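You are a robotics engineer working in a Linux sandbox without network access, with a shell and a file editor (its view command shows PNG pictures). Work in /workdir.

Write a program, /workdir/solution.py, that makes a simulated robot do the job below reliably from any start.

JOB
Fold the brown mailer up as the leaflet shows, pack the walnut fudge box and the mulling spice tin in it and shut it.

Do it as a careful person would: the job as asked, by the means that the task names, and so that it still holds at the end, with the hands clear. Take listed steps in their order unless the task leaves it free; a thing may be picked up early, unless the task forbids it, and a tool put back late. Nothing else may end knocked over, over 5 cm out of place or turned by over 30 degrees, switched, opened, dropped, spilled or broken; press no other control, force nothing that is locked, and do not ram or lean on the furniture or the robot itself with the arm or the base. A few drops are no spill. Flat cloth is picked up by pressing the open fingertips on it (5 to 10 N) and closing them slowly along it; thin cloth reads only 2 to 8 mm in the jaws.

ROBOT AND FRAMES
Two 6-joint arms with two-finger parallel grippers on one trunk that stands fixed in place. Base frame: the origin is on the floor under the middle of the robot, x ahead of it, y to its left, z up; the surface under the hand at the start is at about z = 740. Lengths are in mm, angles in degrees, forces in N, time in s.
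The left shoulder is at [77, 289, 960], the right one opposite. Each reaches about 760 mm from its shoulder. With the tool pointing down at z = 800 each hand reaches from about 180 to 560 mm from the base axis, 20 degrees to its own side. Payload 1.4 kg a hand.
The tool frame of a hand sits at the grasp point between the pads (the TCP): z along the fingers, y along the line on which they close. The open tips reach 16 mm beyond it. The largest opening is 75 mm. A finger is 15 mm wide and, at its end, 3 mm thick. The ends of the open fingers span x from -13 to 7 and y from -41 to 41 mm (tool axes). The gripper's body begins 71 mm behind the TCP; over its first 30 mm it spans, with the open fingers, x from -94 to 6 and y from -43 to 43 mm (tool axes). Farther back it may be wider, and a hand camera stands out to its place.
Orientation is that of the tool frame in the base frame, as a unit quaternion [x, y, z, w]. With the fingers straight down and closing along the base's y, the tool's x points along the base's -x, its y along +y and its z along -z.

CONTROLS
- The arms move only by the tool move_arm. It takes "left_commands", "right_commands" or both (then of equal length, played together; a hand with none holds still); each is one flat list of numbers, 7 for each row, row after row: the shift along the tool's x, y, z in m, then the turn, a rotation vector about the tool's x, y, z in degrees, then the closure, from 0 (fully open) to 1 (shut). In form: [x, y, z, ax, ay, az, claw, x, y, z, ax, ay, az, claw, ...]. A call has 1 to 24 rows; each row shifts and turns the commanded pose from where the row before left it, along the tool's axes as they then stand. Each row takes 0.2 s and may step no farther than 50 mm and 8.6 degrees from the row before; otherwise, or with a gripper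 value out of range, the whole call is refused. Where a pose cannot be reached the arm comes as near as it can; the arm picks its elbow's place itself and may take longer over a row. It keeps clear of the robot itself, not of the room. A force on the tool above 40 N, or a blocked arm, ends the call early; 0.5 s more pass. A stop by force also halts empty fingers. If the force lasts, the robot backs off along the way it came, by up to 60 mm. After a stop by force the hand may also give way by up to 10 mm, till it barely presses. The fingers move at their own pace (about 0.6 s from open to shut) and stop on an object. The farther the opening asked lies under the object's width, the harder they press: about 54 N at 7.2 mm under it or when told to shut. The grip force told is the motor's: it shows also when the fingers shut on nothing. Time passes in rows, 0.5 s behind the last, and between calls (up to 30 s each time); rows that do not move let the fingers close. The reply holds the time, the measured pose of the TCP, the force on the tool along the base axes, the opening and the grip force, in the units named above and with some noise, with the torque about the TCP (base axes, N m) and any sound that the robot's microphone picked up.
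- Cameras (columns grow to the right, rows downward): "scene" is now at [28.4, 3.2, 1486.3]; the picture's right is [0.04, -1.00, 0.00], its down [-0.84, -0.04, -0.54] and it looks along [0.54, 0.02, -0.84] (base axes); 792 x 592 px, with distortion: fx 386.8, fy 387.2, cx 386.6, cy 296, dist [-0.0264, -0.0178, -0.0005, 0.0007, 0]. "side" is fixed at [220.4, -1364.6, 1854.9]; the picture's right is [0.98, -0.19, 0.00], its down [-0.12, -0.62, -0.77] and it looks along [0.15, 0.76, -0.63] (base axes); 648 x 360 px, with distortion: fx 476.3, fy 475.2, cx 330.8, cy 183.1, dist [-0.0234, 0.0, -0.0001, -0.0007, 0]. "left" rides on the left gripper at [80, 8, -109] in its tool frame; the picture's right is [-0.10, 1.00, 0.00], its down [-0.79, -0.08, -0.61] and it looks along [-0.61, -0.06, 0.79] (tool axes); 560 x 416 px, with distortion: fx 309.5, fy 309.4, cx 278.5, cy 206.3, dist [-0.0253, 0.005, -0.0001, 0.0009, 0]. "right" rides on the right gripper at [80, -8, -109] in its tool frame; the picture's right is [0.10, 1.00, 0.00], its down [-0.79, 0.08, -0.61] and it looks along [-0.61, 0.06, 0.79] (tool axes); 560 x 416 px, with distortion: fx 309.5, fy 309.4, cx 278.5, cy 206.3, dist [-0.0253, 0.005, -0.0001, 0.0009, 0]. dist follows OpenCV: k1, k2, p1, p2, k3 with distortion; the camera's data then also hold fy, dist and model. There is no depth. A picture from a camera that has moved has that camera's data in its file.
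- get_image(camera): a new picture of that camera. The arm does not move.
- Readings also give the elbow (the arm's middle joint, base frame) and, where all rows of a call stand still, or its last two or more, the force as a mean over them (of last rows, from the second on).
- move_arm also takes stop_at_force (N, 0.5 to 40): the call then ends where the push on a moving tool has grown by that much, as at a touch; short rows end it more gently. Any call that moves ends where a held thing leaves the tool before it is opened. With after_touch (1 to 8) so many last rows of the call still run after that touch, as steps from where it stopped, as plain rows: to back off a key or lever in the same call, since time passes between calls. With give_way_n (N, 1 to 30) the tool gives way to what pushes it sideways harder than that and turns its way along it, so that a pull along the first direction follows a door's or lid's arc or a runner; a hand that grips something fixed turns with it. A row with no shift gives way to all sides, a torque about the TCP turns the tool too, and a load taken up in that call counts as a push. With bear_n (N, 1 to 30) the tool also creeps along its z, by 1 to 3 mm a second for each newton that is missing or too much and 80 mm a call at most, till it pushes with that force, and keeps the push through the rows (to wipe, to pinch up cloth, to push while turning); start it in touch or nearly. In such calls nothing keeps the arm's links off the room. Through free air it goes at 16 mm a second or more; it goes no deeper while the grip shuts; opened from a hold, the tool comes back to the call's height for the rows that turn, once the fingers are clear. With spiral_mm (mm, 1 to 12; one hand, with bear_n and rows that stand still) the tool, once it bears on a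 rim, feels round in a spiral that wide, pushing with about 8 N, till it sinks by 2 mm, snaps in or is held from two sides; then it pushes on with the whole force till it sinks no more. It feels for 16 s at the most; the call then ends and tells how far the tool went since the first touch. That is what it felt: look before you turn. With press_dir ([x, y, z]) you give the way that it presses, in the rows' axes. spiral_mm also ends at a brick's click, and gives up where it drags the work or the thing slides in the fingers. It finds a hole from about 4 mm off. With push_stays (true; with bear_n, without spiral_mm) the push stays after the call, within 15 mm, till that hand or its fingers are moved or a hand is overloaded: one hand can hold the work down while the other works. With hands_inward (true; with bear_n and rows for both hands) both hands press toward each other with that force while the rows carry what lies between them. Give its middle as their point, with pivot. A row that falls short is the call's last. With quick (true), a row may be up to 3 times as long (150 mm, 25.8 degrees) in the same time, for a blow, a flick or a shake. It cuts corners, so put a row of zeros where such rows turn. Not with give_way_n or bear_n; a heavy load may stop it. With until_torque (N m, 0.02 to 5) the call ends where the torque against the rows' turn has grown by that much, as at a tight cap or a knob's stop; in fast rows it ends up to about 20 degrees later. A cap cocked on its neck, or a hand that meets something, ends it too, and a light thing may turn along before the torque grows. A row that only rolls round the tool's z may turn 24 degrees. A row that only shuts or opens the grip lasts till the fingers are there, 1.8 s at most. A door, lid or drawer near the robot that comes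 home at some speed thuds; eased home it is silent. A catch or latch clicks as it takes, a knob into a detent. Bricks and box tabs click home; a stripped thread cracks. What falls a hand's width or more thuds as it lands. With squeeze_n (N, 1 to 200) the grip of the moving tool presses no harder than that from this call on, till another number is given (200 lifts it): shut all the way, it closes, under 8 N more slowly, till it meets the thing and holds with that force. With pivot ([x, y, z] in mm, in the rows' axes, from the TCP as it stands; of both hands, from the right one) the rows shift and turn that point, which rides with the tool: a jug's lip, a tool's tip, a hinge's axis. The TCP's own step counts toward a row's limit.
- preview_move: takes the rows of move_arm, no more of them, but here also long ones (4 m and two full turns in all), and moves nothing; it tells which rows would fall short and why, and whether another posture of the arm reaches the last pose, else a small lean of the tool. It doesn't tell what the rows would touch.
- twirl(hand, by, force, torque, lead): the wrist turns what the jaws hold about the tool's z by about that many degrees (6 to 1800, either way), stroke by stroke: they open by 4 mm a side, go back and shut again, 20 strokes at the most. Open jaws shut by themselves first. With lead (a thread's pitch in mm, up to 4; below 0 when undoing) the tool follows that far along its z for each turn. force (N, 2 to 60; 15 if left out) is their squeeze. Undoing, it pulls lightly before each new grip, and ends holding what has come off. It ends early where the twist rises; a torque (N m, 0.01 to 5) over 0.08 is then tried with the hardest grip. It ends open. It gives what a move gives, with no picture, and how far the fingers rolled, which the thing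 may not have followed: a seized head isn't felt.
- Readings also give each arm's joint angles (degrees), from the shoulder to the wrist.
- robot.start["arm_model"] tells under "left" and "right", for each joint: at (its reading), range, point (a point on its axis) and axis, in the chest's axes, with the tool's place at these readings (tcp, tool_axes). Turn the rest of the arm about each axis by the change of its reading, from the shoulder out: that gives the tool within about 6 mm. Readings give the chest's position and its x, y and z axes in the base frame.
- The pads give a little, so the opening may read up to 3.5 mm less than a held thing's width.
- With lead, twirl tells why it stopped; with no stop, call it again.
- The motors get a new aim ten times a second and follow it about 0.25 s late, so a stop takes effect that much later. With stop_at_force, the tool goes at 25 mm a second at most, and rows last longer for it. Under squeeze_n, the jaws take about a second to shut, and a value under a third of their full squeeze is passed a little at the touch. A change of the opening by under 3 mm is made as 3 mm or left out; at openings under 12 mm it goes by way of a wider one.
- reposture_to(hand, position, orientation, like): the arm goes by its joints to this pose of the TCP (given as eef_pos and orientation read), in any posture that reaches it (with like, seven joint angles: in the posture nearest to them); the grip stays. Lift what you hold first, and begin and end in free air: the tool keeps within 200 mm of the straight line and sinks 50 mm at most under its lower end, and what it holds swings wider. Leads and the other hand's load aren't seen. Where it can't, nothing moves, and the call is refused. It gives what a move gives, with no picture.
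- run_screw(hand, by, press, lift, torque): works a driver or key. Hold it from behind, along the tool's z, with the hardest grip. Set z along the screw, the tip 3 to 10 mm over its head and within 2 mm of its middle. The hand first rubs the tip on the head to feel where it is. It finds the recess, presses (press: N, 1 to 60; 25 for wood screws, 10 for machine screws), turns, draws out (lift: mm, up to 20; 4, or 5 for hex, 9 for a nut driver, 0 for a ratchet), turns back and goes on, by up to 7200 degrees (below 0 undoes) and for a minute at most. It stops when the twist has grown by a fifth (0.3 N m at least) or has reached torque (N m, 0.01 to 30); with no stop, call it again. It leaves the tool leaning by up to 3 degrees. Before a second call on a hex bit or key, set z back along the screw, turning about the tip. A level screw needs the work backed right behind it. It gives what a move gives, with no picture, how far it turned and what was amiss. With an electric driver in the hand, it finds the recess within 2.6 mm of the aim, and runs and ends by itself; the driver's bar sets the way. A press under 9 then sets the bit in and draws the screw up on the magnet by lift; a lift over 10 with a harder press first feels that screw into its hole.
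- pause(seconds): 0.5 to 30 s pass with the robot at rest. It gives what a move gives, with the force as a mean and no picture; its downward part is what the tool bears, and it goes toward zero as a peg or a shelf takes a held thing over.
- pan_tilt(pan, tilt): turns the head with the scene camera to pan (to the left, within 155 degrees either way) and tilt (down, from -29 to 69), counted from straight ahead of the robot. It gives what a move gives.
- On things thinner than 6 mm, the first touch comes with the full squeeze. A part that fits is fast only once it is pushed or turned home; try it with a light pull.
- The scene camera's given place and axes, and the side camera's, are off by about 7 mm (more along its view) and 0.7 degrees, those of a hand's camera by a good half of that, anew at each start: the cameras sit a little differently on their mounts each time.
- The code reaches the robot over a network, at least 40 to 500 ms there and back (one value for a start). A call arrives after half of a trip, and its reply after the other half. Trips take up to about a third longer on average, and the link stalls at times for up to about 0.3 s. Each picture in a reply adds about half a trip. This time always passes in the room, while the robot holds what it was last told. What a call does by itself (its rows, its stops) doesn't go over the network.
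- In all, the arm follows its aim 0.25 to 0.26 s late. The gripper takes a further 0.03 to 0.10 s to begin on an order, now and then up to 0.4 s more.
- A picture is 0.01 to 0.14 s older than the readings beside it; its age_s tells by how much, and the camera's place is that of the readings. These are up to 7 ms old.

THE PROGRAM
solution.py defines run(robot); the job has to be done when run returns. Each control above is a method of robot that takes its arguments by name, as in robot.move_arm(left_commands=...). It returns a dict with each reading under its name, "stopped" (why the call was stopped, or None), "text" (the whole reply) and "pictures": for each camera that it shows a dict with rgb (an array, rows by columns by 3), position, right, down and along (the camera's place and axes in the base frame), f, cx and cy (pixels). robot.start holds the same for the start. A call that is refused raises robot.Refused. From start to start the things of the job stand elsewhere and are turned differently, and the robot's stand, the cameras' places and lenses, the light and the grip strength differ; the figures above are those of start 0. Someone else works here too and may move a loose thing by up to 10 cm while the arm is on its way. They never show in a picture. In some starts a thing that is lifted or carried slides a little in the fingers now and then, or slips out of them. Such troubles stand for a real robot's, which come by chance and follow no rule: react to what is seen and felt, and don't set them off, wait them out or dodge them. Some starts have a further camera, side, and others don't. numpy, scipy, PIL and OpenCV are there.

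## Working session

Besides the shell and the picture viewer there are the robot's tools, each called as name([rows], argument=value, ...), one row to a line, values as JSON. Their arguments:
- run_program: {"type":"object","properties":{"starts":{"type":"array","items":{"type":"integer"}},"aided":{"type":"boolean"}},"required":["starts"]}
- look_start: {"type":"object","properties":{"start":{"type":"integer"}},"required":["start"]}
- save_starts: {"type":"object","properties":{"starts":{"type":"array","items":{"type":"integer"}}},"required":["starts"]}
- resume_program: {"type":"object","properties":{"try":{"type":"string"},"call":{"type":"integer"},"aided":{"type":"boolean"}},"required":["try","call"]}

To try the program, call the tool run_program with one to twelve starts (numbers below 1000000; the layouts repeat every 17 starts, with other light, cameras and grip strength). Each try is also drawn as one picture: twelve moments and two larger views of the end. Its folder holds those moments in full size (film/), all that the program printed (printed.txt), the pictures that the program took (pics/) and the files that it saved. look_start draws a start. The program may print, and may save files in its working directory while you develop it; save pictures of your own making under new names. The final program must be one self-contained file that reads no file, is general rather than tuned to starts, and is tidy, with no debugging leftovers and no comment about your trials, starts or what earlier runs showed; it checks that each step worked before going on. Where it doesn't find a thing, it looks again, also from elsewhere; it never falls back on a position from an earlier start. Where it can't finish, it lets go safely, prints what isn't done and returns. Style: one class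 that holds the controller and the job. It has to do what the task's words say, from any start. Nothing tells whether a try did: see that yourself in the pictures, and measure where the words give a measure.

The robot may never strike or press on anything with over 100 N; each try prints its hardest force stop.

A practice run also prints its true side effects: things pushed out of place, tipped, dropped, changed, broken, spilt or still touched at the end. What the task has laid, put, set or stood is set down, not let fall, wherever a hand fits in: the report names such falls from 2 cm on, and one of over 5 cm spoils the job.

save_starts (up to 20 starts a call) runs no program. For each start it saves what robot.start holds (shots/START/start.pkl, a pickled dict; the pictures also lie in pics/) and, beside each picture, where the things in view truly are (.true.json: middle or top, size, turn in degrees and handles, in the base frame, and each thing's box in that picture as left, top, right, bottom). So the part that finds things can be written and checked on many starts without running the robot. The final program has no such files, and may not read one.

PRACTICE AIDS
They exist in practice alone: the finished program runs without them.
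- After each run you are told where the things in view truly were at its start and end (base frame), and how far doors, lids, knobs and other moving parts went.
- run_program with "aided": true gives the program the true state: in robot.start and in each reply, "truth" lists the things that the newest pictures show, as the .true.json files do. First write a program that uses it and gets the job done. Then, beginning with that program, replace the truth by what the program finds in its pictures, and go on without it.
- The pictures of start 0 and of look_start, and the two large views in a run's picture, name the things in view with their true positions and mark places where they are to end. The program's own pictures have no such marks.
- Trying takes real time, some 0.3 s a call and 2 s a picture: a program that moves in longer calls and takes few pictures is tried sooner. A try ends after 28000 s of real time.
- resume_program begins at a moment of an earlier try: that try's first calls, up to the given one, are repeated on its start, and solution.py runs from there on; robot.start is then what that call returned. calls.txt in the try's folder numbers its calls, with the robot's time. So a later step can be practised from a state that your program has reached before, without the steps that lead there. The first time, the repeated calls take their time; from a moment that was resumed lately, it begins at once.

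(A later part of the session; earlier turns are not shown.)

View /workdir/tmp/a.png

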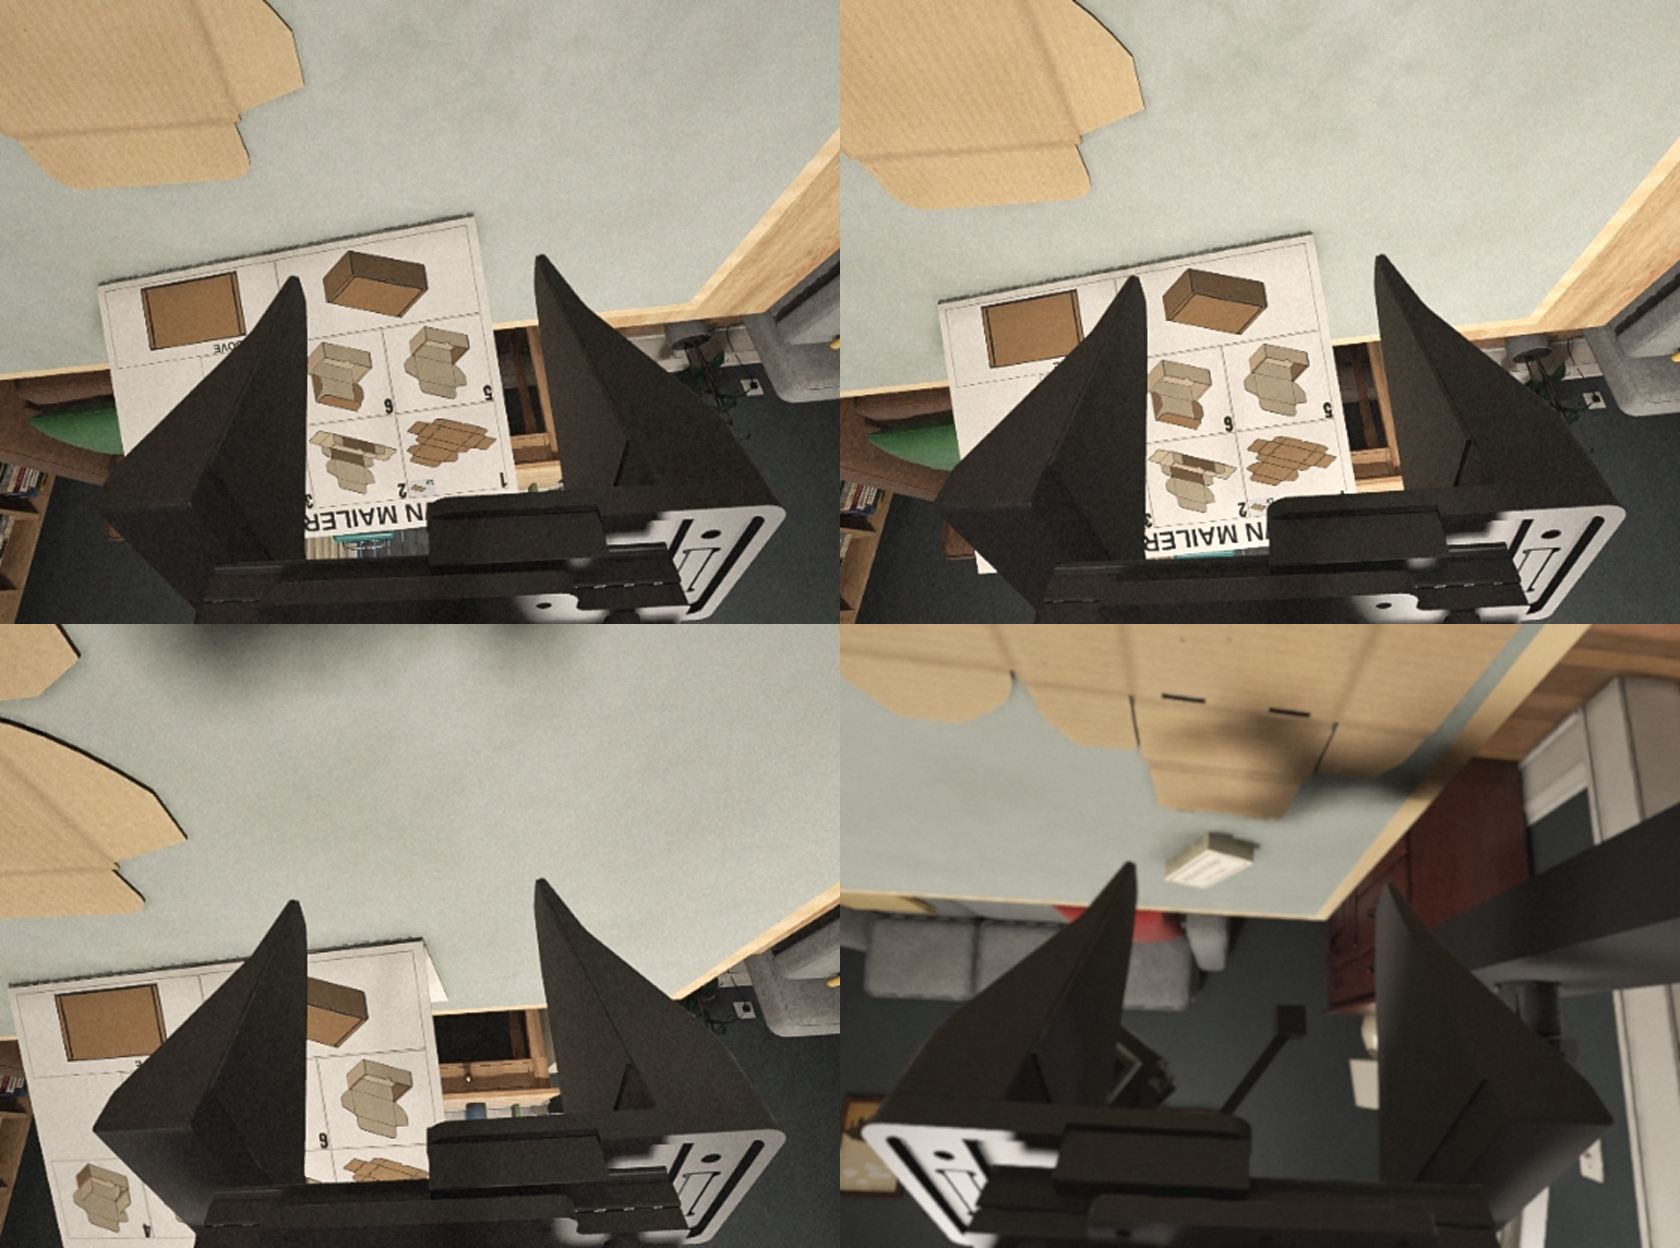

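View /workdir/runs/002_start9/pics/004_scene.png

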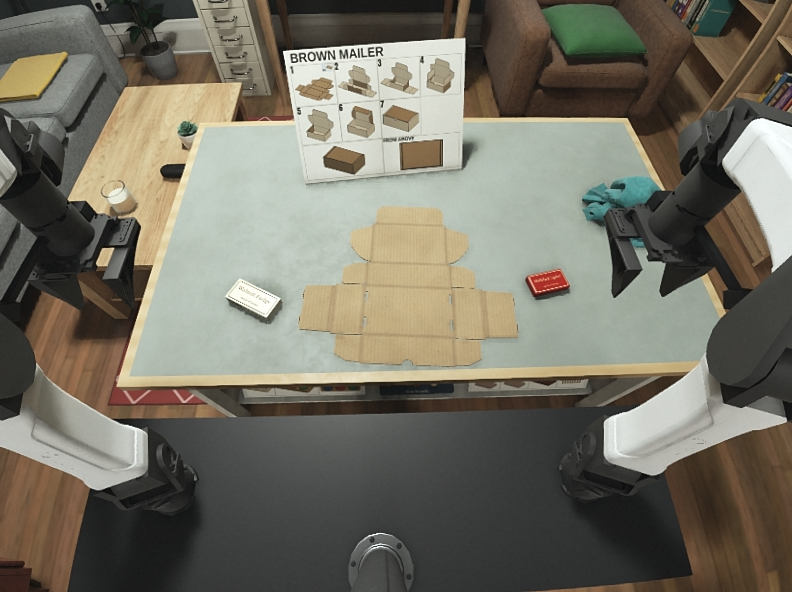

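```bash
cd /workdir; mkdir -p dev; cat > dev/lib.py <<'EOF'
import numpy as np, pickle, time, cv2
from scipy.spatial.transform import Rotation as Rot
from scipy.optimize import least_squares
np.set_printoptions(precision=1, suppress=True, linewidth=170)
HANDS=('left','right'); JI=[0,1,3,4,5,6]
def unit(v): v=np.asarray(v,float); return v/np.linalg.norm(v)
def rotm(axis,deg): return Rot.from_rotvec(unit(axis)*np.radians(deg)).as_matrix()
def rvm(v):
    v=np.asarray(v,float); a=np.linalg.norm(v)
    if a<1e-12: return np.eye(3)
    k=v/a; K=np.array([[0,-k[2],k[1]],[k[2],0,-k[0]],[-k[1],k[0],0]]); return np.eye(3)+np.sin(a)*K+(1-np.cos(a))*K@K
def logm(R): return cv2.Rodrigues(np.ascontiguousarray(R))[0].ravel() if np.trace(R)<2.99 else np.array([R[2,1]-R[1,2],R[0,2]-R[2,0],R[1,0]-R[0,1]])/2
def T(p,R=np.eye(3)): M=np.eye(4); M[:3,:3]=R; M[:3,3]=p; return M
def inv(M): return T(-M[:3,:3].T@M[:3,3],M[:3,:3].T)
def ap(M,p): return np.asarray(p,float)@M[:3,:3].T+M[:3,3]
def frame(z,x):
    z=unit(z); x=np.asarray(x,float); x=unit(x-z*(x@z)); return np.column_stack([x,np.cross(z,x),z])
DOWN=frame([0,0,-1],[-1,0,0]); RZ=lambda a: rotm([0,0,1],a); RY=lambda a: rotm([0,1,0],a); RX=lambda a: rotm([1,0,0],a)
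class Arm:
    def __init__(s,m,chest):
        s.at=np.array(m['at'],float)[JI]; s.rng=np.array(m['range'],float)[JI]; s.pt=np.array(m['point'],float)[JI]+chest
        s.ax=np.array([unit(np.array(m['axis'][i])) for i in JI]); u,_,vt=np.linalg.svd(np.array(m['tool_axes']).T); s.M=T(np.array(m['tcp'])+chest,u@vt)
    def fk(s,q,full=False):
        M=np.eye(4); P=[];A=[]
        for i in range(6):
            P.append(ap(M,s.pt[i])); A.append(M[:3,:3]@s.ax[i])
            R=rvm(s.ax[i]*np.radians(q[i]-s.at[i])); M=M@T(s.pt[i]-R@s.pt[i],R)
        M=M@s.M
        return (M,np.array(P),np.array(A)) if full else M
    def jac(s,q):
        M,P,A=s.fk(q,True); return np.vstack([np.cross(A,M[:3,3]-P).T,A.T])
    def ik(s,G,q0,it=60):
        q=np.array(q0,float); W=np.array([1,1,1,200,200,200.])
        for _ in range(it):
            M,P,A=s.fk(q,True); e=np.r_[G[:3,3]-M[:3,3],logm(G[:3,:3]@M[:3,:3].T)]*W
            if np.linalg.norm(e)<.05: break
            J=np.vstack([np.cross(A,M[:3,3]-P).T,A.T])*W[:,None]
            d=np.degrees(np.linalg.solve(J.T@J+25*np.eye(6),J.T@e)); d*=min(1,20/np.abs(d).max())
            q=np.clip(q+d,s.rng[:,0],s.rng[:,1])
        return q,np.linalg.norm(e)
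    def margin(s,q): return min((q-s.rng[:,0]).min(),(s.rng[:,1]-q).min())
class Ctl:
    def __init__(s,robot):
        s.robot=robot; s.r=robot.start; s.log=[]; s.pics=[]; s.n=0
        am=robot.start.get('arm_model') or ARM_MODEL
        s.arm={h:Arm(am[h],np.array([0,0,960.])) for h in HANDS}
        s.cmd={h:s.meas(h) for h in HANDS}; s.grip={h:float(np.clip(1-s.r[h+'_width']/75,0,1)) for h in HANDS}
        s.truth={}; s.note(s.r)
    def note(s,r):
        for t in r.get('truth') or []: s.truth[t['name'].replace('brown mailer ','')]=t
        s.seen=[t['name'].replace('brown mailer ','') for t in r.get('truth') or []]
    def meas(s,h): return T(s.r[h+'_eef_pos'],Rot.from_quat(s.r[h+'_orientation']).as_matrix())
    def q(s,h): return np.array(s.r[h+'_joint angles'])[JI]
    def F(s,h): return np.array(s.r.get(h+'_mean force',s.r[h+'_ft_force']))
    def rows(s,h,poses,grips):
        out=[]; A=s.cmd[h]
        for B,g in zip(poses,grips):
            D=inv(A)@B; out+=list(D[:3,3]/1000)+list(np.degrees(logm(D[:3,:3])))+[g]; A=B
        return [float(x) for x in out]
    def play(s,paths,grips=None,**kw):
        n=max(len(p) for p in paths.values()); grips=grips or {}
        paths={h:list(p)+[p[-1]]*(n-len(p)) for h,p in paths.items()}
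        G={h:(list(grips[h])+[grips[h][-1]]*n)[:n] if np.ndim(grips.get(h)) else [grips.get(h,s.grip[h])]*n for h in paths}
        for k in range(0,n,24):
            a={h+'_commands':s.rows(h,paths[h][k:k+24],G[h][k:k+24]) for h in paths}
            s.r=s.robot.move_arm(**a,**kw); s.note(s.r); s.n+=1
            for h in paths: s.cmd[h]=paths[h][k:k+24][-1]; s.grip[h]=G[h][k:k+24][-1]
            odd=[l for l in s.r['text'].split('\n') if not any(l.startswith(x) for x in ('time_s','left_','right_','chest','head','left joints','right joints'))]
            if odd: print('  [%d]'%s.n,' | '.join(odd)[:400])
            s.log.append(({h:s.cmd[h].copy() for h in HANDS},{k:v for k,v in s.r.items() if k not in('pictures','text')}))
            if s.r['stopped'] or 'out of reach' in s.r['text']:
                for h in paths: s.cmd[h]=s.meas(h)
                return False
        return True
    @staticmethod
    def line(A,B,step=30,turn=7,n=1,about=(0,0,0)):
        rv=logm(A[:3,:3].T@B[:3,:3]); a=ap(A,about); b=ap(B,about)
        n=max(n,int(np.ceil(np.linalg.norm(B[:3,3]-A[:3,3])/step)),int(np.ceil(np.degrees(np.linalg.norm(rv))/turn)))
        out=[]
        for i in range(1,n+1):
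            R=A[:3,:3]@rvm(rv*i/n); out.append(T(a+(b-a)*i/n-R@np.array(about,float),R))
        return out
    def go(s,goals,grips=None,step=30,turn=7,n=1,**kw):
        paths={}
        for h,g in goals.items():
            A=s.cmd[h]; P=[]
            for B in (g if isinstance(g,list) else [g]): P+=s.line(A,B,step,turn,n); A=B
            paths[h]=P
        return s.play(paths,grips,**kw)
    def still(s,hs=HANDS,n=2,**kw): return s.play({h:[s.cmd[h]]*n for h in hs},**kw)
    def pic(s,cam):
        r=s.robot.get_image(camera=cam); s.note(r); s.n+=1; p=dict(r['pictures'][cam]); p['cam']=cam; p['n']=s.n
        p['read']={k:v for k,v in s.r.items() if k not in('pictures','text','truth','arm_model')}; p['truth']=r.get('truth'); s.pics.append(p); return p
    def show(s,h,tag=''):
        M=s.meas(h); print(f'{s.n} {tag} {h} t={s.r["time_s"]} p',M[:3,3],'p-cmd',M[:3,3]-s.cmd[h][:3,3],'rot',np.degrees(logm(M[:3,:3]@s.cmd[h][:3,:3].T)),'F',s.F(h),'w',s.r[h+'_width'])
    def angles(s,tag=''):
        ab=lambda n:''.join(w[0] for w in n.split())
        m=s.truth.get('brown mailer')
        print(f'{s.n} {tag} box',m['centre'],m['yaw'],m['tilt'],' '.join(f"{ab(n)}={t['now']:.0f}" for n,t in sorted(s.truth.items()) if 'now' in t and n in s.seen and abs(t['now'])>=.5))
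    def box(s):
        m=s.truth['brown mailer']; return T([m['centre'][0],m['centre'][1],740],RZ(m['yaw']+90))
    def save(s): pickle.dump((s.log,s.pics),open('log.pkl','wb'))
EOF
python3 - <<'EOF'
import pickle
s=pickle.load(open('/workdir/shots/0/start.pkl','rb'))
open('/workdir/dev/lib.py','a').write('ARM_MODEL='+repr(s['arm_model'])+'\n')
EOF
cat > dev/mk.sh <<'EOF'
#!/bin/bash
cd /workdir; cat dev/lib.py "${@}" > solution.py; python3 -c "import ast;ast.parse(open('solution.py').read())"
EOF
chmod +x dev/mk.sh
cat > dev/t1.py <<'EOF'
import sys; sys.path.insert(0,'/workdir/dev')
from lib import *
A={h:Arm(ARM_MODEL[h],np.array([0,0,960.])) for h in HANDS}
for i in range(6):
    s=pickle.load(open(f'/workdir/shots/{i}/start.pkl','rb'))
    for h in HANDS:
        q=np.array(s['arm_model'][h]['at'])[JI]; M=A[h].fk(q); print(i,h,M[:3,3]-s[h+'_eef_pos'],np.degrees(logm(M[:3,:3].T@Rot.from_quat(s[h+'_orientation']).as_matrix())))
for h in HANDS:
    M,P,Ax=A[h].fk([0,0,90,0,90,0],True); np.set_printoptions(precision=3); print(M,P,Ax)
EOF
python3 dev/t1.py
```

```text
0 left [0.  0.1 0.1] [-0.   0.   0.1]
0 right [-0.1  0.2  0. ] [-0.   0.1  0. ]
1 left [-0.2  0.1 -0.1] [-0.  -0.1 -0. ]
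1 right [ 0.   0.2 -0. ] [-0.  -0.1  0. ]
2 left [-0.3  0.1  0. ] [-0. -0.  0.]
2 right [ 0.   0.2 -0.1] [ 0.  0. -0.]
3 left [-0.1  0.1 -0. ] [ 0.1 -0.1 -0. ]
3 right [ 0.1  0.1 -0.1] [-0.1 -0.   0.1]
4 left [0.1 0.3 0.1] [ 0. -0.  0.]
4 right [0.1 0.1 0.1] [0.  0.1 0. ]
5 left [0.  0.2 0.1] [ 0.  -0.1  0. ]
5 right [ 0.1 -0.1  0.1] [ 0.   0.  -0.1]
[[   0.       0.       1.     565.347]
 [  -0.       1.      -0.     299.945]
 [  -1.      -0.       0.    1240.005]
 [   0.       0.       0.       1.   ]] [[  60.     300.     919.1  ]
 [  80.002  299.927  960.   ]
 [  80.003  299.95  1223.994]
 [ 325.021  299.978 1283.999]
 [ 399.04   299.967 1323.443]
 [ 434.325  299.954 1283.949]] [[ 0.  0. -1.]
 [ 0.  1.  0.]
 [ 0.  1. -0.]
 [ 0.  1.  0.]
 [-0.  0.  1.]
 [-1.  0. -0.]]
[[   0.       0.       1.     565.331]
 [  -0.       1.      -0.    -300.035]
 [  -1.      -0.       0.    1240.036]
 [   0.       0.       0.       1.   ]] [[  60.    -300.     919.1  ]
 [  79.982 -299.976  960.   ]
 [  79.995 -300.012 1224.012]
 [ 324.995 -299.95  1284.047]
 [ 399.019 -300.002 1323.521]
 [ 434.295 -300.046 1284.034]] [[ 0.  0.  1.]
 [ 0.  1.  0.]
 [ 0.  1.  0.]
 [ 0.  1.  0.]
 [ 0. -0. -1.]
 [ 1. -0.  0.]]
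```

```bash
cd /workdir; cat > dev/e2.py <<'EOF'
def jmove(c,h,q1,g=None):
    q0=c.arm[h].ik(c.cmd[h],c.q(h))[0]; P=[c.arm[h].fk(q0+(q1-q0)*t) for t in np.linspace(0,1,9)[1:]]
    return c.go({h:P},{h:c.grip[h] if g is None else g},step=45,turn=8)
def run(robot):
    c=Ctl(robot)
    c.go({'left':T([300,400,1000],DOWN),'right':T([300,-400,1000],DOWN)},step=45)
    c.pic('scene')
    # gripper views
    z=unit([.55,-.83,0]); 
    r=robot.pan_tilt(pan=25,tilt=60); p=c.pic('scene'); ax=p['along']; z=unit(p['right']+0.0*p['down'])
    ctr=p['position']+ax*270+z*50
    for x,g in ((-p['down'],0),(p['down'],0),(-ax,0),(-ax,1),(ax,1),(ax,0)):
        G=T(ctr,frame(z,x)); q,e=c.arm['left'].ik(G,[0,0,90,0,130,0]); print(q,e)
        if e<5: jmove(c,'left',q,g); c.still(['left'],3); c.pic('scene')
    jmove(c,'left',c.arm['left'].ik(T([300,400,1000],DOWN),[0,0,90,70,90,0])[0],1)
    robot.pan_tilt(pan=-5,tilt=60); c.pic('scene'); B=c.box()
    for h,sg in(('left',1),('right',-1)):
        for pos,yaw,tilt in (([0,60*sg,140],0,20),([60,40*sg,200],0,15),([-20,140*sg,80],0,20),([0,120*sg,100],-60*sg,0),([-60,60*sg,80],30*sg,10),([90,110*sg,90],-30*sg,0),([-90,20*sg,120],0,-10)):
            G=B@T(pos,RZ(yaw)@RY(tilt)@DOWN); q,e=c.arm[h].ik(G,c.q(h)); print(h,q,e)
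            if e<1 and c.arm[h].margin(q)>2: c.go({h:G},{h:1},step=45); c.pic(h); c.pic('scene')
        c.go({h:T([300,400*sg,1000],DOWN)},step=45)
    # touch test
    h='right'; c.go({h:T([380,-330,790],DOWN)}); c.show(h)
    for z in (770,765,762,760,758,756,754,752,750,747,744,740,735):
        c.go({h:T([380,-330,z],DOWN)}); c.still([h],3); c.show(h,z)
    c.pic(h)
    for z in (740,745,750,755,760,770): c.go({h:T([380,-330,z],DOWN)}); c.still([h],3); c.show(h,z)
    c.go({h:T([380,-330,735],DOWN)},step=2,stop_at_force=4); c.show(h,'stop'); c.still([h],3); c.show(h)
    c.go({h:c.cmd[h]@T([0,0,-30])}); c.show(h); c.still([h],3); c.show(h)
    c.save()
EOF
dev/mk.sh dev/e2.py
```

```text
(no output)
```

run_program(starts=[9], aided=true)

```text
start 9: the program ran to its end; ended at 101 s after 86 calls; force stops 0; side effects: none; picture: runs/003_start9/film.png
truly, at the start (base frame, mm): brown mailer middle [405.0, -68.0, 741.0], turned -94.0 degrees; walnut fudge box middle [436.0, 265.0, 750.0], turned -119.0 degrees; brown mailer inside top [409.0, -68.0, 743.0], turned -94.0 degrees; mulling spice tin middle [462.0, -382.0, 749.0], turned -77.0 degrees; brown mailer right outer wall middle [396.0, -198.0, 741.0], turned to -0.0 degrees (shut 90.0, open 0.0); brown mailer right front ear middle [307.0, -183.0, 741.0], turned to -0.0 degrees (shut 90.0, open 0.0); brown mailer right wall top middle [393.0, -233.0, 741.0], turned to 0.0 degrees (shut 90.0, open 0.0); brown mailer right inner wall middle [391.0, -267.0, 741.0], turned to 0.0 degrees (shut 90.0, open 0.0); brown mailer front wall middle [315.0, -62.0, 741.0], turned to 0.0 degrees (shut 90.0, open 0.0); brown mailer right back ear middle [485.0, -195.0, 741.0], turned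 to 0.0 degrees (shut 90.0, open 0.0); brown mailer back wall middle [495.0, -74.0, 741.0], turned to -0.0 degrees (shut 90.0, open 0.0); brown mailer right lid wing middle [577.0, -191.0, 741.0], turned to 0.0 degrees (shut 90.0, open 0.0); brown mailer left front ear middle [324.0, 59.0, 741.0], turned to -0.0 degrees (shut 90.0, open 0.0); brown mailer left outer wall middle [414.0, 61.0, 741.0], turned to -0.0 degrees (shut 90.0, open 0.0); brown mailer lid middle [584.0, -81.0, 741.0], turned to -0.0 degrees (shut 90.0, open 0.0); brown mailer left back ear middle [502.0, 47.0, 741.0], turned to 0.0 degrees (shut 90.0, open 0.0)
truly, at the end (base frame, mm): brown mailer middle [405.0, -68.0, 741.0], turned -94.0 degrees; walnut fudge box middle [436.0, 265.0, 750.0], turned -119.0 degrees; brown mailer inside top [409.0, -68.0, 743.0], turned -94.0 degrees; mulling spice tin middle [462.0, -382.0, 749.0], turned -77.0 degrees; brown mailer right inner wall middle [391.0, -267.0, 741.0], turned to 0.0 degrees (shut 90.0, open 0.0); brown mailer right wall top middle [393.0, -233.0, 741.0], turned to 0.0 degrees (shut 90.0, open 0.0); brown mailer right outer wall middle [396.0, -198.0, 741.0], turned to -0.0 degrees (shut 90.0, open 0.0); brown mailer right front ear middle [307.0, -183.0, 741.0], turned to -0.0 degrees (shut 90.0, open 0.0); brown mailer right back ear middle [485.0, -195.0, 741.0], turned to 0.0 degrees (shut 90.0, open 0.0); brown mailer right lid wing middle [577.0, -191.0, 741.0], turned to 0.0 degrees (shut 90.0, open 0.0); brown mailer front wall middle [315.0, -62.0, 741.0], turned to 0.0 degrees (shut 90.0, open 0.0); brown mailer back wall middle [495.0, -74.0, 741.0], turned to -0.0 degrees (shut 90.0, open 0.0); brown mailer lid middle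 [584.0, -81.0, 741.0], turned to -0.0 degrees (shut 90.0, open 0.0); brown mailer tuck flap middle [669.0, -87.0, 741.0], turned to -0.0 degrees (shut 90.0, open 0.0); brown mailer left inner wall middle [418.0, 130.0, 741.0], turned to 0.0 degrees (shut 90.0, open 0.0); brown mailer left front ear middle [324.0, 59.0, 741.0], turned to -0.0 degrees (shut 90.0, open 0.0)
truly, parts that move: brown mailer right outer wall turns from 90 (shut) to 0 (open) degrees: -0 at the start, -0 to -0 on the way, -0 at the end; brown mailer right front ear turns from 90 (shut) to 0 (open) degrees: -0 at the start, -0 to -0 on the way, -0 at the end; brown mailer right wall top turns from 90 (shut) to 0 (open) degrees: 0 at the start, 0 to 0 on the way, 0 at the end; brown mailer right inner wall turns from 90 (shut) to 0 (open) degrees: 0 at the start, 0 to 0 on the way, 0 at the end; brown mailer front wall turns from 90 (shut) to 0 (open) degrees: 0 at the start, 0 to 0 on the way, 0 at the end; brown mailer right back ear turns from 90 (shut) to 0 (open) degrees: 0 at the start, 0 to 0 on the way, 0 at the end; brown mailer back wall turns from 90 (shut) to 0 (open) degrees: -0 at the start, -0 to -0 on the way, -0 at the end; brown mailer right lid wing turns from 90 (shut) to 0 (open) degrees: 0 at the start, 0 to 0 on the way, 0 at the end
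[0.8 0.8 1.1] rot [0.2 0.2 0.3] F [ 0.1 -0.3  0.9] w 0.0
47 762 right t=61.3 p [ 380.3 -329.4  762.8] p-cmd [0.3 0.6 0.8] rot [0.2 0.2 0.2] F [-0.1  0.   0.6] w 0.0
49 760 right t=63.4 p [ 380.6 -328.9  760.7] p-cmd [0.6 1.1 0.7] rot [0.2 0.2 0.3] F [ 0.2 -0.1  0.7] w 0.0
51 758 right t=65.5 p [ 380.4 -329.2  758.1] p-cmd [0.4 0.8 0.1] rot [0.2 0.3 0.3] F [ 0.7 -0.1  0. ] w 0.0
53 756 right t=67.5 p [ 380.4 -329.4  756.7] p-cmd [0.4 0.6 0.7] rot [0.1 0.2 0.3] F [-0.3  0.   0.6] w 0.0
55 754 right t=69.6 p [ 381.1 -328.8  755.1] p-cmd [1.1 1.2 1.1] rot [0.2 0.3 0.3] F [-1.3  0.1  0.5] w 0.0
57 752 right t=71.7 p [ 380.7 -329.   754.4] p-cmd [0.7 1.  2.4] rot [0.1 0.2 0.3] F [-0.3 -0.1  5.3] w 0.0
59 750 right t=73.7 p [ 380.6 -328.8  754. ] p-cmd [0.6 1.2 4. ] rot [0.1 0.3 0.3] F [-0.7 -0.3  9.1] w 0.0
61 747 right t=75.8 p [ 380.8 -329.   753.5] p-cmd [0.8 1.  6.5] rot [0.1 0.3 0.3] F [-0.7 -0.4 14.3] w 0.0
63 744 right t=77.8 p [ 380.4 -328.7  752.5] p-cmd [0.4 1.3 8.5] rot [0.1 0.5 0.3] F [ 0.5 -0.4 21.4] w 0.0
65 740 right t=79.9 p [ 378.1 -328.8  751.3] p-cmd [-1.9  1.2 11.3] rot [0.1 1.3 0.3] F [ 1.1 -0.3 27.4] w 0.0
67 735 right t=82.0 p [ 375.8 -328.6  748.1] p-cmd [-4.2  1.4 13.1] rot [0.2 1.8 0.2] F [ 2.9 -0.5 31.5] w 0.0
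70 740 right t=84.2 p [ 377.7 -328.9  751.2] p-cmd [-2.3  1.1 11.2] rot [0.1 1.4 0.3] F [ 2.9 -0.3 29. ] w 0.0
72 745 right t=86.3 p [ 380.2 -329.1  752.9] p-cmd [0.2 0.9 7.9] rot [0.1 0.6 0.3] F [ 2.6 -0.3 20.1] w 0.0
74 750 right t=88.4 p [ 380.8 -329.   753.8] p-cmd [0.8 1.  3.8] rot [0.1 0.5 0.3] F [ 1.7 -0.5 10.3] w 0.0
76 755 right t=90.5 p [ 380.5 -328.9  755.1] p-cmd [0.5 1.1 0.1] rot [0.1 0.3 0.3] F [ 2.4 -0.6  0. ] w 0.0
78 760 right t=92.5 p [ 380.9 -328.8  759.6] p-cmd [ 0.9  1.2 -0.4] rot [0.1 0.2 0.3] F [ 1.6 -0.2 -0.9] w 0.0
80 770 right t=94.6 p [ 380.8 -328.9  769.1] p-cmd [ 0.8  1.1 -0.9] rot [0.1 0.2 0.3] F [ 0.4 -0.3 -0.8] w 0.0
  [81] stopped in row 11 (right hand): the force on the tool changed by as much as was asked; the commanded pose now lies on the row's line, as far along as the tool got
81 stop right t=97.4 p [ 381.  -329.5  754.8] p-cmd [0. 0. 0.] rot [0. 0. 0.] F [-0.4  0.9  0.3] w 0.0
82  right t=98.7 p [ 381.1 -328.3  754.8] p-cmd [0.1 1.2 0. ] rot [ 0.  -0.   0.1] F [ 0.4 -0.5  0.5] w 0.0
83  right t=99.7 p [ 380.6 -328.8  783.9] p-cmd [-0.5  0.8 -0.9] rot [0. 0. 0.] F [-0.1 -0.3 -1.7] w 0.0
84  right t=100.9 p [ 380.8 -328.8  783.8] p-cmd [-0.3  0.8 -1. ] rot [0. 0. 0.] F [ 0.  -0.2 -1. ] w 0.0
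```

```bash
cd /workdir/runs/003_start9; head -24 printed.txt | cut -c1-250; ls . pics | grep -v json | tr '\n' ' '; python3 -c "
import cv2,numpy as np,pickle
log,pics=pickle.load(open('log.pkl','rb'))
print([(i,p['cam']) for i,p in enumerate(pics)])
a=[p['rgb'][100:500,100:560,::-1] for p in pics[2:8]]
a=[cv2.resize((255*(x/255.)**0.5).astype(np.uint8),None,fx=1.4,fy=1.4,interpolation=cv2.INTER_CUBIC) for x in a]
cv2.imwrite('/workdir/tmp/a.png',np.vstack([np.hstack(a[:3]),np.hstack(a[3:])]))
"
```

```text
[  91.6  -50.1  131.2    8.9  116.5 -118. ] 6.812883924516725
[ 54.4 -47.7 119.7  18.   79.4  60.1] 0.0010248383735317538
[ 59.9 -55.  136.7   8.3  84.8 118. ] 114.69051018195499
[ 59.9 -55.  136.7   8.3  84.8 118. ] 114.69051018195499
[ 84.5 -44.9 115.1  19.8 109.4 -29.9] 0.00018718831034641317
[ 84.5 -44.9 115.1  19.8 109.4 -29.9] 0.00018718831034641317
left [35.1 75.7 11.9 88.  79.6 30.2] 72.86625475940586
left [34.4 74.5  2.  88.  82.4 30.2] 97.23547020594557
left [28.4 67.8 42.3 88.  81.9 23.1] 1.1080646446104003
left [ 37.7  50.3  64.4  65.2  90.  -26.3] 0.007685144657549526
left [37.6 47.9 76.  60.5 81.1 63.2] 0.0015758060910733161
left [31.1 84.   2.  88.  90.  -2.9] 24.048462365764532
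left [51.7 38.3 79.7 55.2 97.4 47.2] 0.00024450613693312816
right [20.6 56.6 50.2 88.  81.8 23.3] 19.09718514267994
right [20.4 57.7 31.5 81.  83.7 24.1] 113.97655107522839
right [11.9 48.3 79.9 71.1 84.6 15. ] 0.0004973676397405055
right [ 22.4  32.2  95.8  52.1  90.  -33.6] 0.003058843441145949
right [ 21.7  32.1 103.7  49.9  81.7  55.3] 0.001229036943847793
right [16.2 55.2 57.7 67.1 90.  -9.8] 0.0012749126875968347
right [ 39.   19.1 109.2  44.4  96.8  42.6] 0.004724907440989847
41  right t=55.1 p [ 379.6 -329.1  790.4] p-cmd [-0.4  0.9  0.4] rot [0.1 0.2 0.3] F [-2.4  0.4  0.5] w 0.0
43 770 right t=57.2 p [ 380.6 -328.8  770.5] p-cmd [0.6 1.2 0.5] rot [0.2 0.2 0.3] F [-0.  -0.2  0.9] w 0.0
45 765 right t=59.3 p [ 380.8 -329.2  766.1] p-cmd [0.8 0.8 1.1] rot [0.2 0.2 0.3] F [ 0.1 -0.3  0.9] w 0.0
47 762 right t=61.3 p [ 380.3 -329.4  762.8] p-cmd [0.3 0.6 0.8] rot [0.2 0.2 0.2] F [-0.1  0.   0.6] w 0.0
.: calls.txt film film.png log.pkl pics printed.txt solution.py  pics: 000_left.png 000_right.png 000_scene.png 000_side.png 002_scene.png 004_scene.png 008_scene.png 012_scene.png 015_scene.png 019_scene.png 021_left.png 022_scene.png 024_left.png 025_scene.png 027_left.png 028_scene.png 031_right.png 033_scene.png 035_right.png 036_scene.png 038_right.png 039_scene.png 041_right.png 042_scene.png 044_right.png 045_scene.png 079_right.png [(0, 'scene'), (1, 'scene'), (2, 'scene'), (3, 'scene'), (4, 'scene'), (5, 'scene'), (6, 'left'), (7, 'scene'), (8, 'left'), (9, 'scene'), (10, 'left'), (11, 'scene'), (12, 'right'), (13, 'scene'), (14, 'right'), (15, 'scene'), (16, 'right'), (17, 'scene'), (18, 'right'), (19, 'scene'), (20, 'right'), (21, 'scene'), (22, 'right')]Traceback (most recent call last):
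  File "<string>", line 7, in <module>
    cv2.imwrite('/workdir/tmp/a.png',np.vstack([np.hstack(a[:3]),np.hstack(a[3:])]))
                                                                 ~~~~~~~~~^^^^^^^
    return _nx.concatenate(arrs, 1, dtype=dtype, casting=casting)
           ~~~~~~~~~~~~~~~^^^^^^^^^^^^^^^^^^^^^^^^^^^^^^^^^^^^^^^
ValueError: all the input array dimensions except for the concatenation axis must match exactly, but along dimension 0, the array at index 0 has size 560 and the array at index 1 has size 442
```

View /workdir/tmp/a.png

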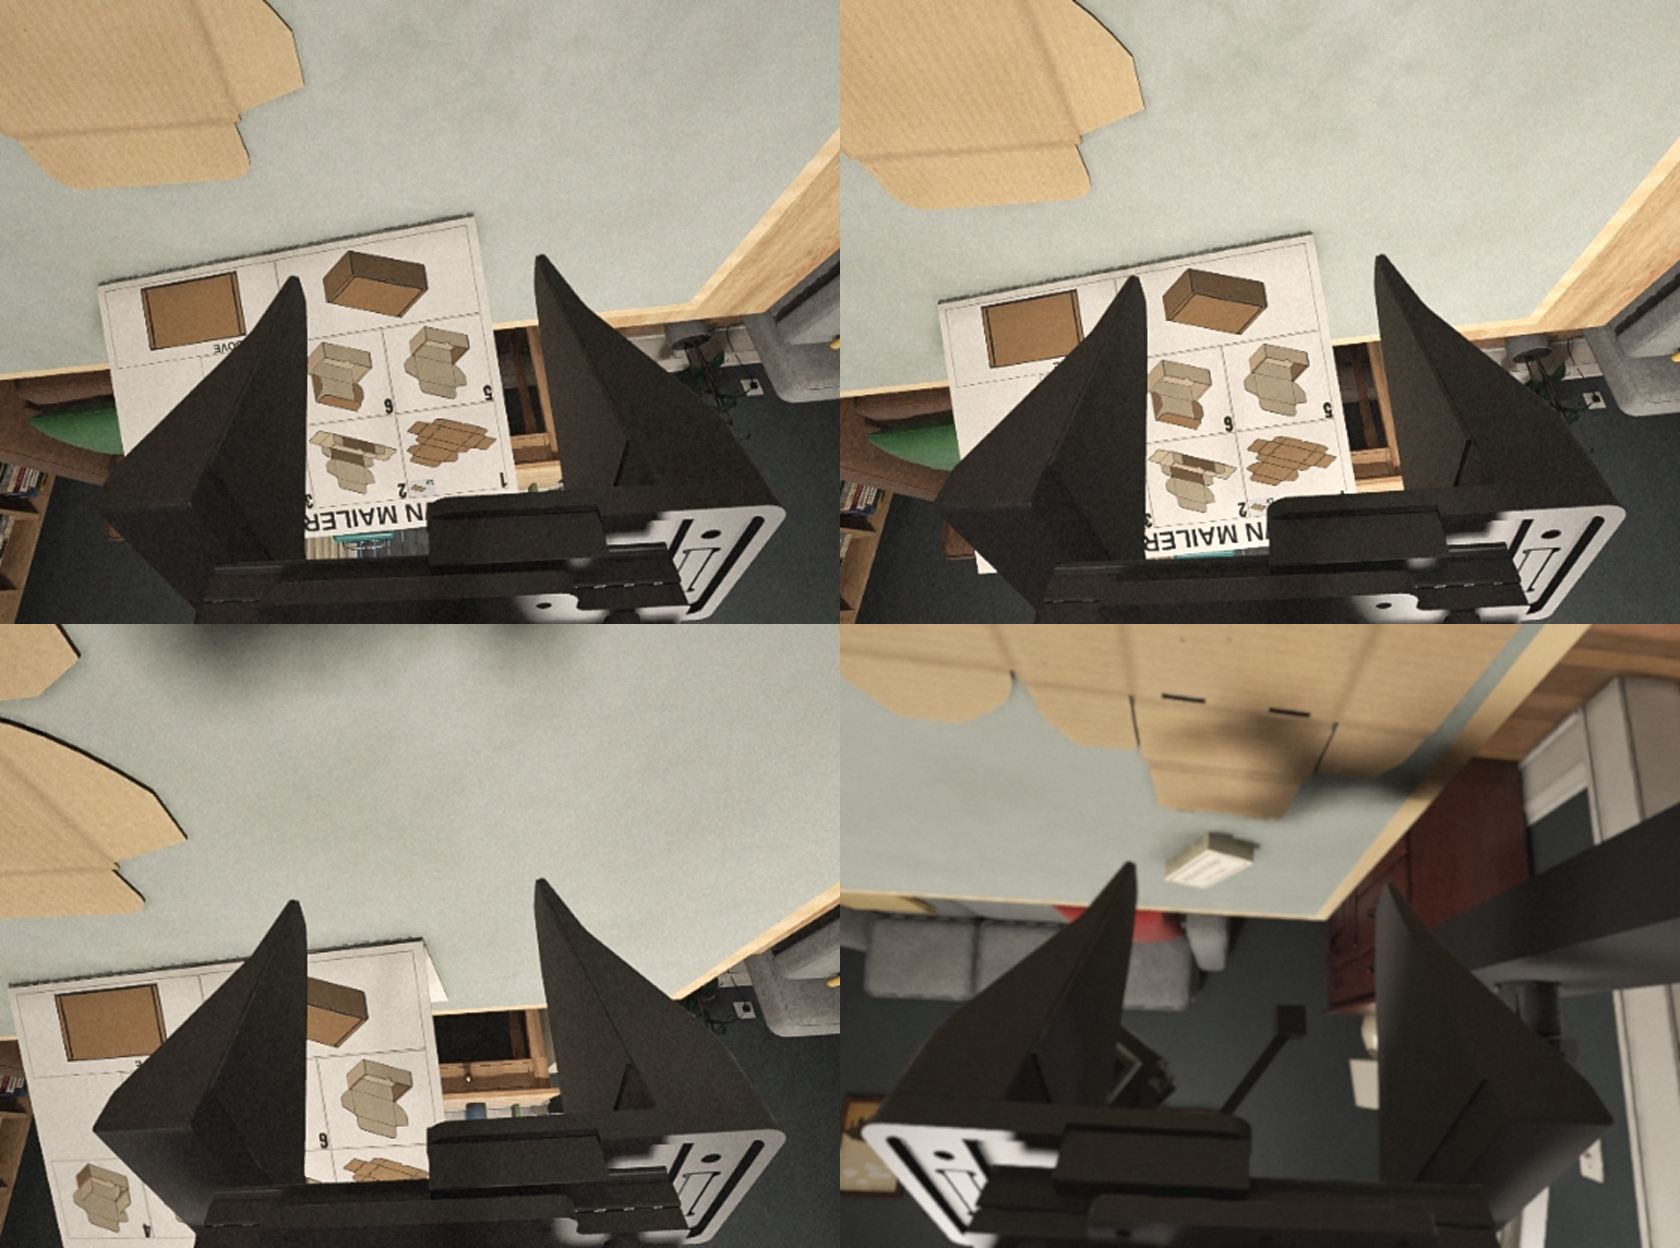

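```bash
cd /workdir/runs/003_start9; cat > /workdir/dev/vis.py <<'EOF'
import sys; sys.path.insert(0,'/workdir/dev')
from lib import *
def K(p): return np.array([[p['f'],0,p['cx']],[0,p['fy'],p['cy']],[0,0,1]])
def campose(p): 
    u,_,vt=np.linalg.svd(np.column_stack([p['right'],p['down'],p['along']])); return T(p['position'],u@vt)
def proj(p,X,C=None):
    C=campose(p) if C is None else C; x=ap(inv(C),X); n=x[...,:2]/np.maximum(x[...,2:],1e-3); r2=np.minimum((n**2).sum(-1,keepdims=True),2.5); k=p['dist']
    a,b=n[...,:1],n[...,1:]; d=n*(1+k[0]*r2+k[1]*r2**2)+np.concatenate([2*k[2]*a*b+k[3]*(r2+2*a*a),k[2]*(r2+2*b*b)+2*k[3]*a*b],-1)
    return d*[p['f'],p['fy']]+[p['cx'],p['cy']]
def rect(p,M,xr,yr,s,C=None,z=0):
    gx,gy=np.meshgrid(np.arange(xr[0],xr[1],1/s),np.arange(yr[0],yr[1],1/s)); uv=proj(p,ap(M,np.dstack([gx,gy,gx*0+z])),C).astype(np.float32)
    return cv2.remap(p['rgb'],uv[...,0],uv[...,1],cv2.INTER_CUBIC)
def grid(im,xr,yr,s,d=20):
    im=im.copy()
    for x in range(int(np.ceil(xr[0]/d))*d,xr[1],d):
        for y in range(int(np.ceil(yr[0]/d))*d,yr[1],d): cv2.circle(im,(int((x-xr[0])*s),int((y-yr[0])*s)),1,(0,0,255),-1)
        cv2.putText(im,str(x),(int((x-xr[0])*s)-10,10),0,.35,(255,0,0),1)
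    for y in range(int(np.ceil(yr[0]/d))*d,yr[1],d): cv2.putText(im,str(y),(0,int((y-yr[0])*s)+4),0,.35,(255,0,0),1)
    return im
def sheet(ims,cols,name='/workdir/tmp/a.png'):
    h=max(i.shape[0] for i in ims); w=max(i.shape[1] for i in ims); rows=(len(ims)+cols-1)//cols; o=np.zeros((rows*h,cols*w,3),np.uint8)
    for k,i in enumerate(ims): o[k//cols*h:k//cols*h+i.shape[0],k%cols*w:k%cols*w+i.shape[1]]=i
    cv2.imwrite(name,o[...,::-1])
def rpose(p,h): return T(p['read'][h+'_eef_pos'],Rot.from_quat(p['read'][h+'_orientation']).as_matrix())
EOF
python3 -c "
import sys; sys.path.insert(0,'/workdir/dev')
from vis import *
log,pics=pickle.load(open('log.pkl','rb'))
ims=[]
for i in (2,3,4,5):
    p=pics[i]; M=rpose(p,'left')
    M=M@T([0,0,0],np.array([[0,1,0],[0,0,1],[1,0,0.]])) if i==2 else M@T([0,0,0],np.array([[0,0,-1],[0,1,0],[1,0,0.]]))
    im=rect(p,M,(-190,50),(-120,110),2.5); im=(255*(im/255.)**.5).astype(np.uint8); ims.append(grid(im,(-190,50),(-120,110),2.5))
sheet(ims[:3],3)
"
```

```text
(no output)
```

View /workdir/tmp/a.png

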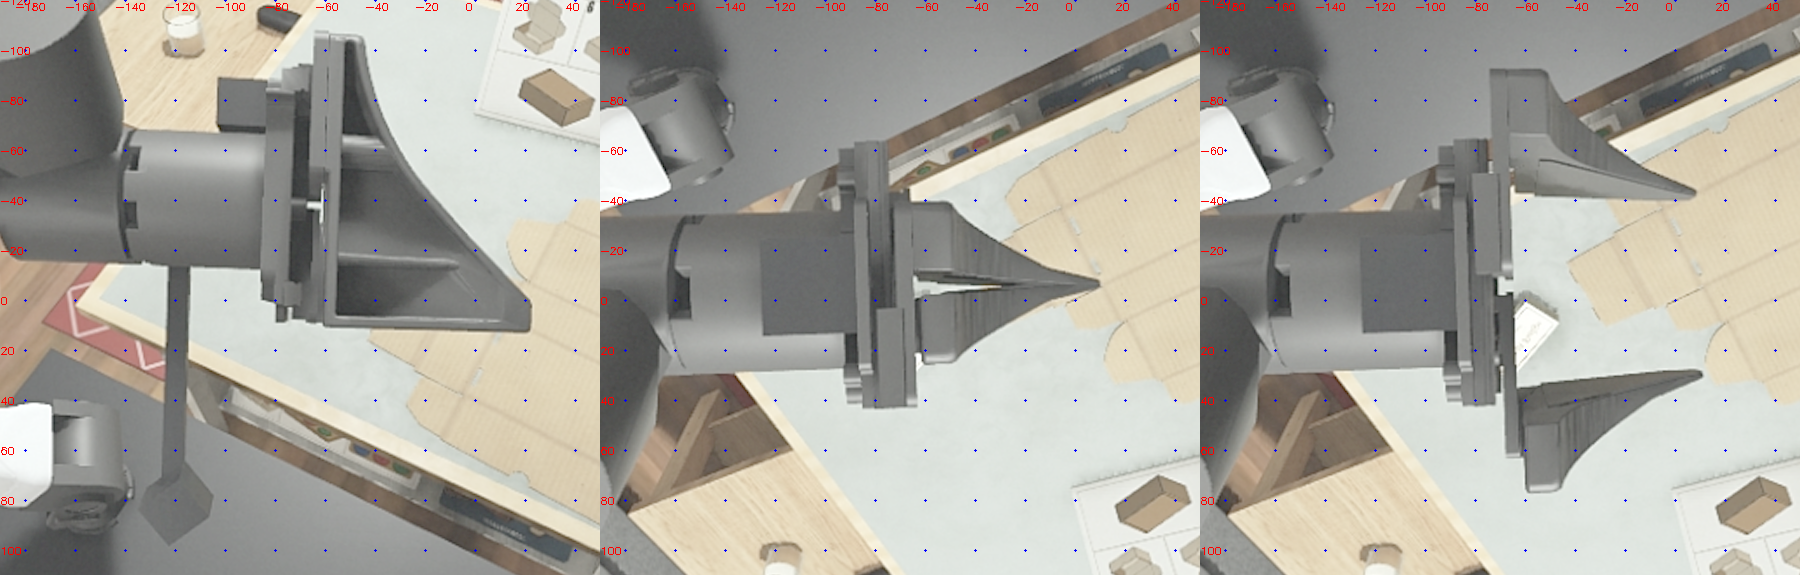

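```bash
cd /workdir/runs/003_start9; python3 -c "
import sys; sys.path.insert(0,'/workdir/dev')
from vis import *
log,pics=pickle.load(open('log.pkl','rb'))
B=T([405,-68,740],RZ(-4.1))
sheet([grid(rect(pics[0],B,(-150,320),(-260,260),1.8,z=3),(-150,320),(-260,260),1.8)]+[np.vstack([pics[i]['rgb'] for i in (12,14)])]+[np.vstack([pics[i]['rgb'] for i in (16,20)])],3)
im=cv2.imread('/workdir/tmp/a.png'); cv2.imwrite('/workdir/tmp/a.png',np.hstack([im[:,:846+560],im[:,2*846:2*846+560]]))
"
```

```text
(no output)
```

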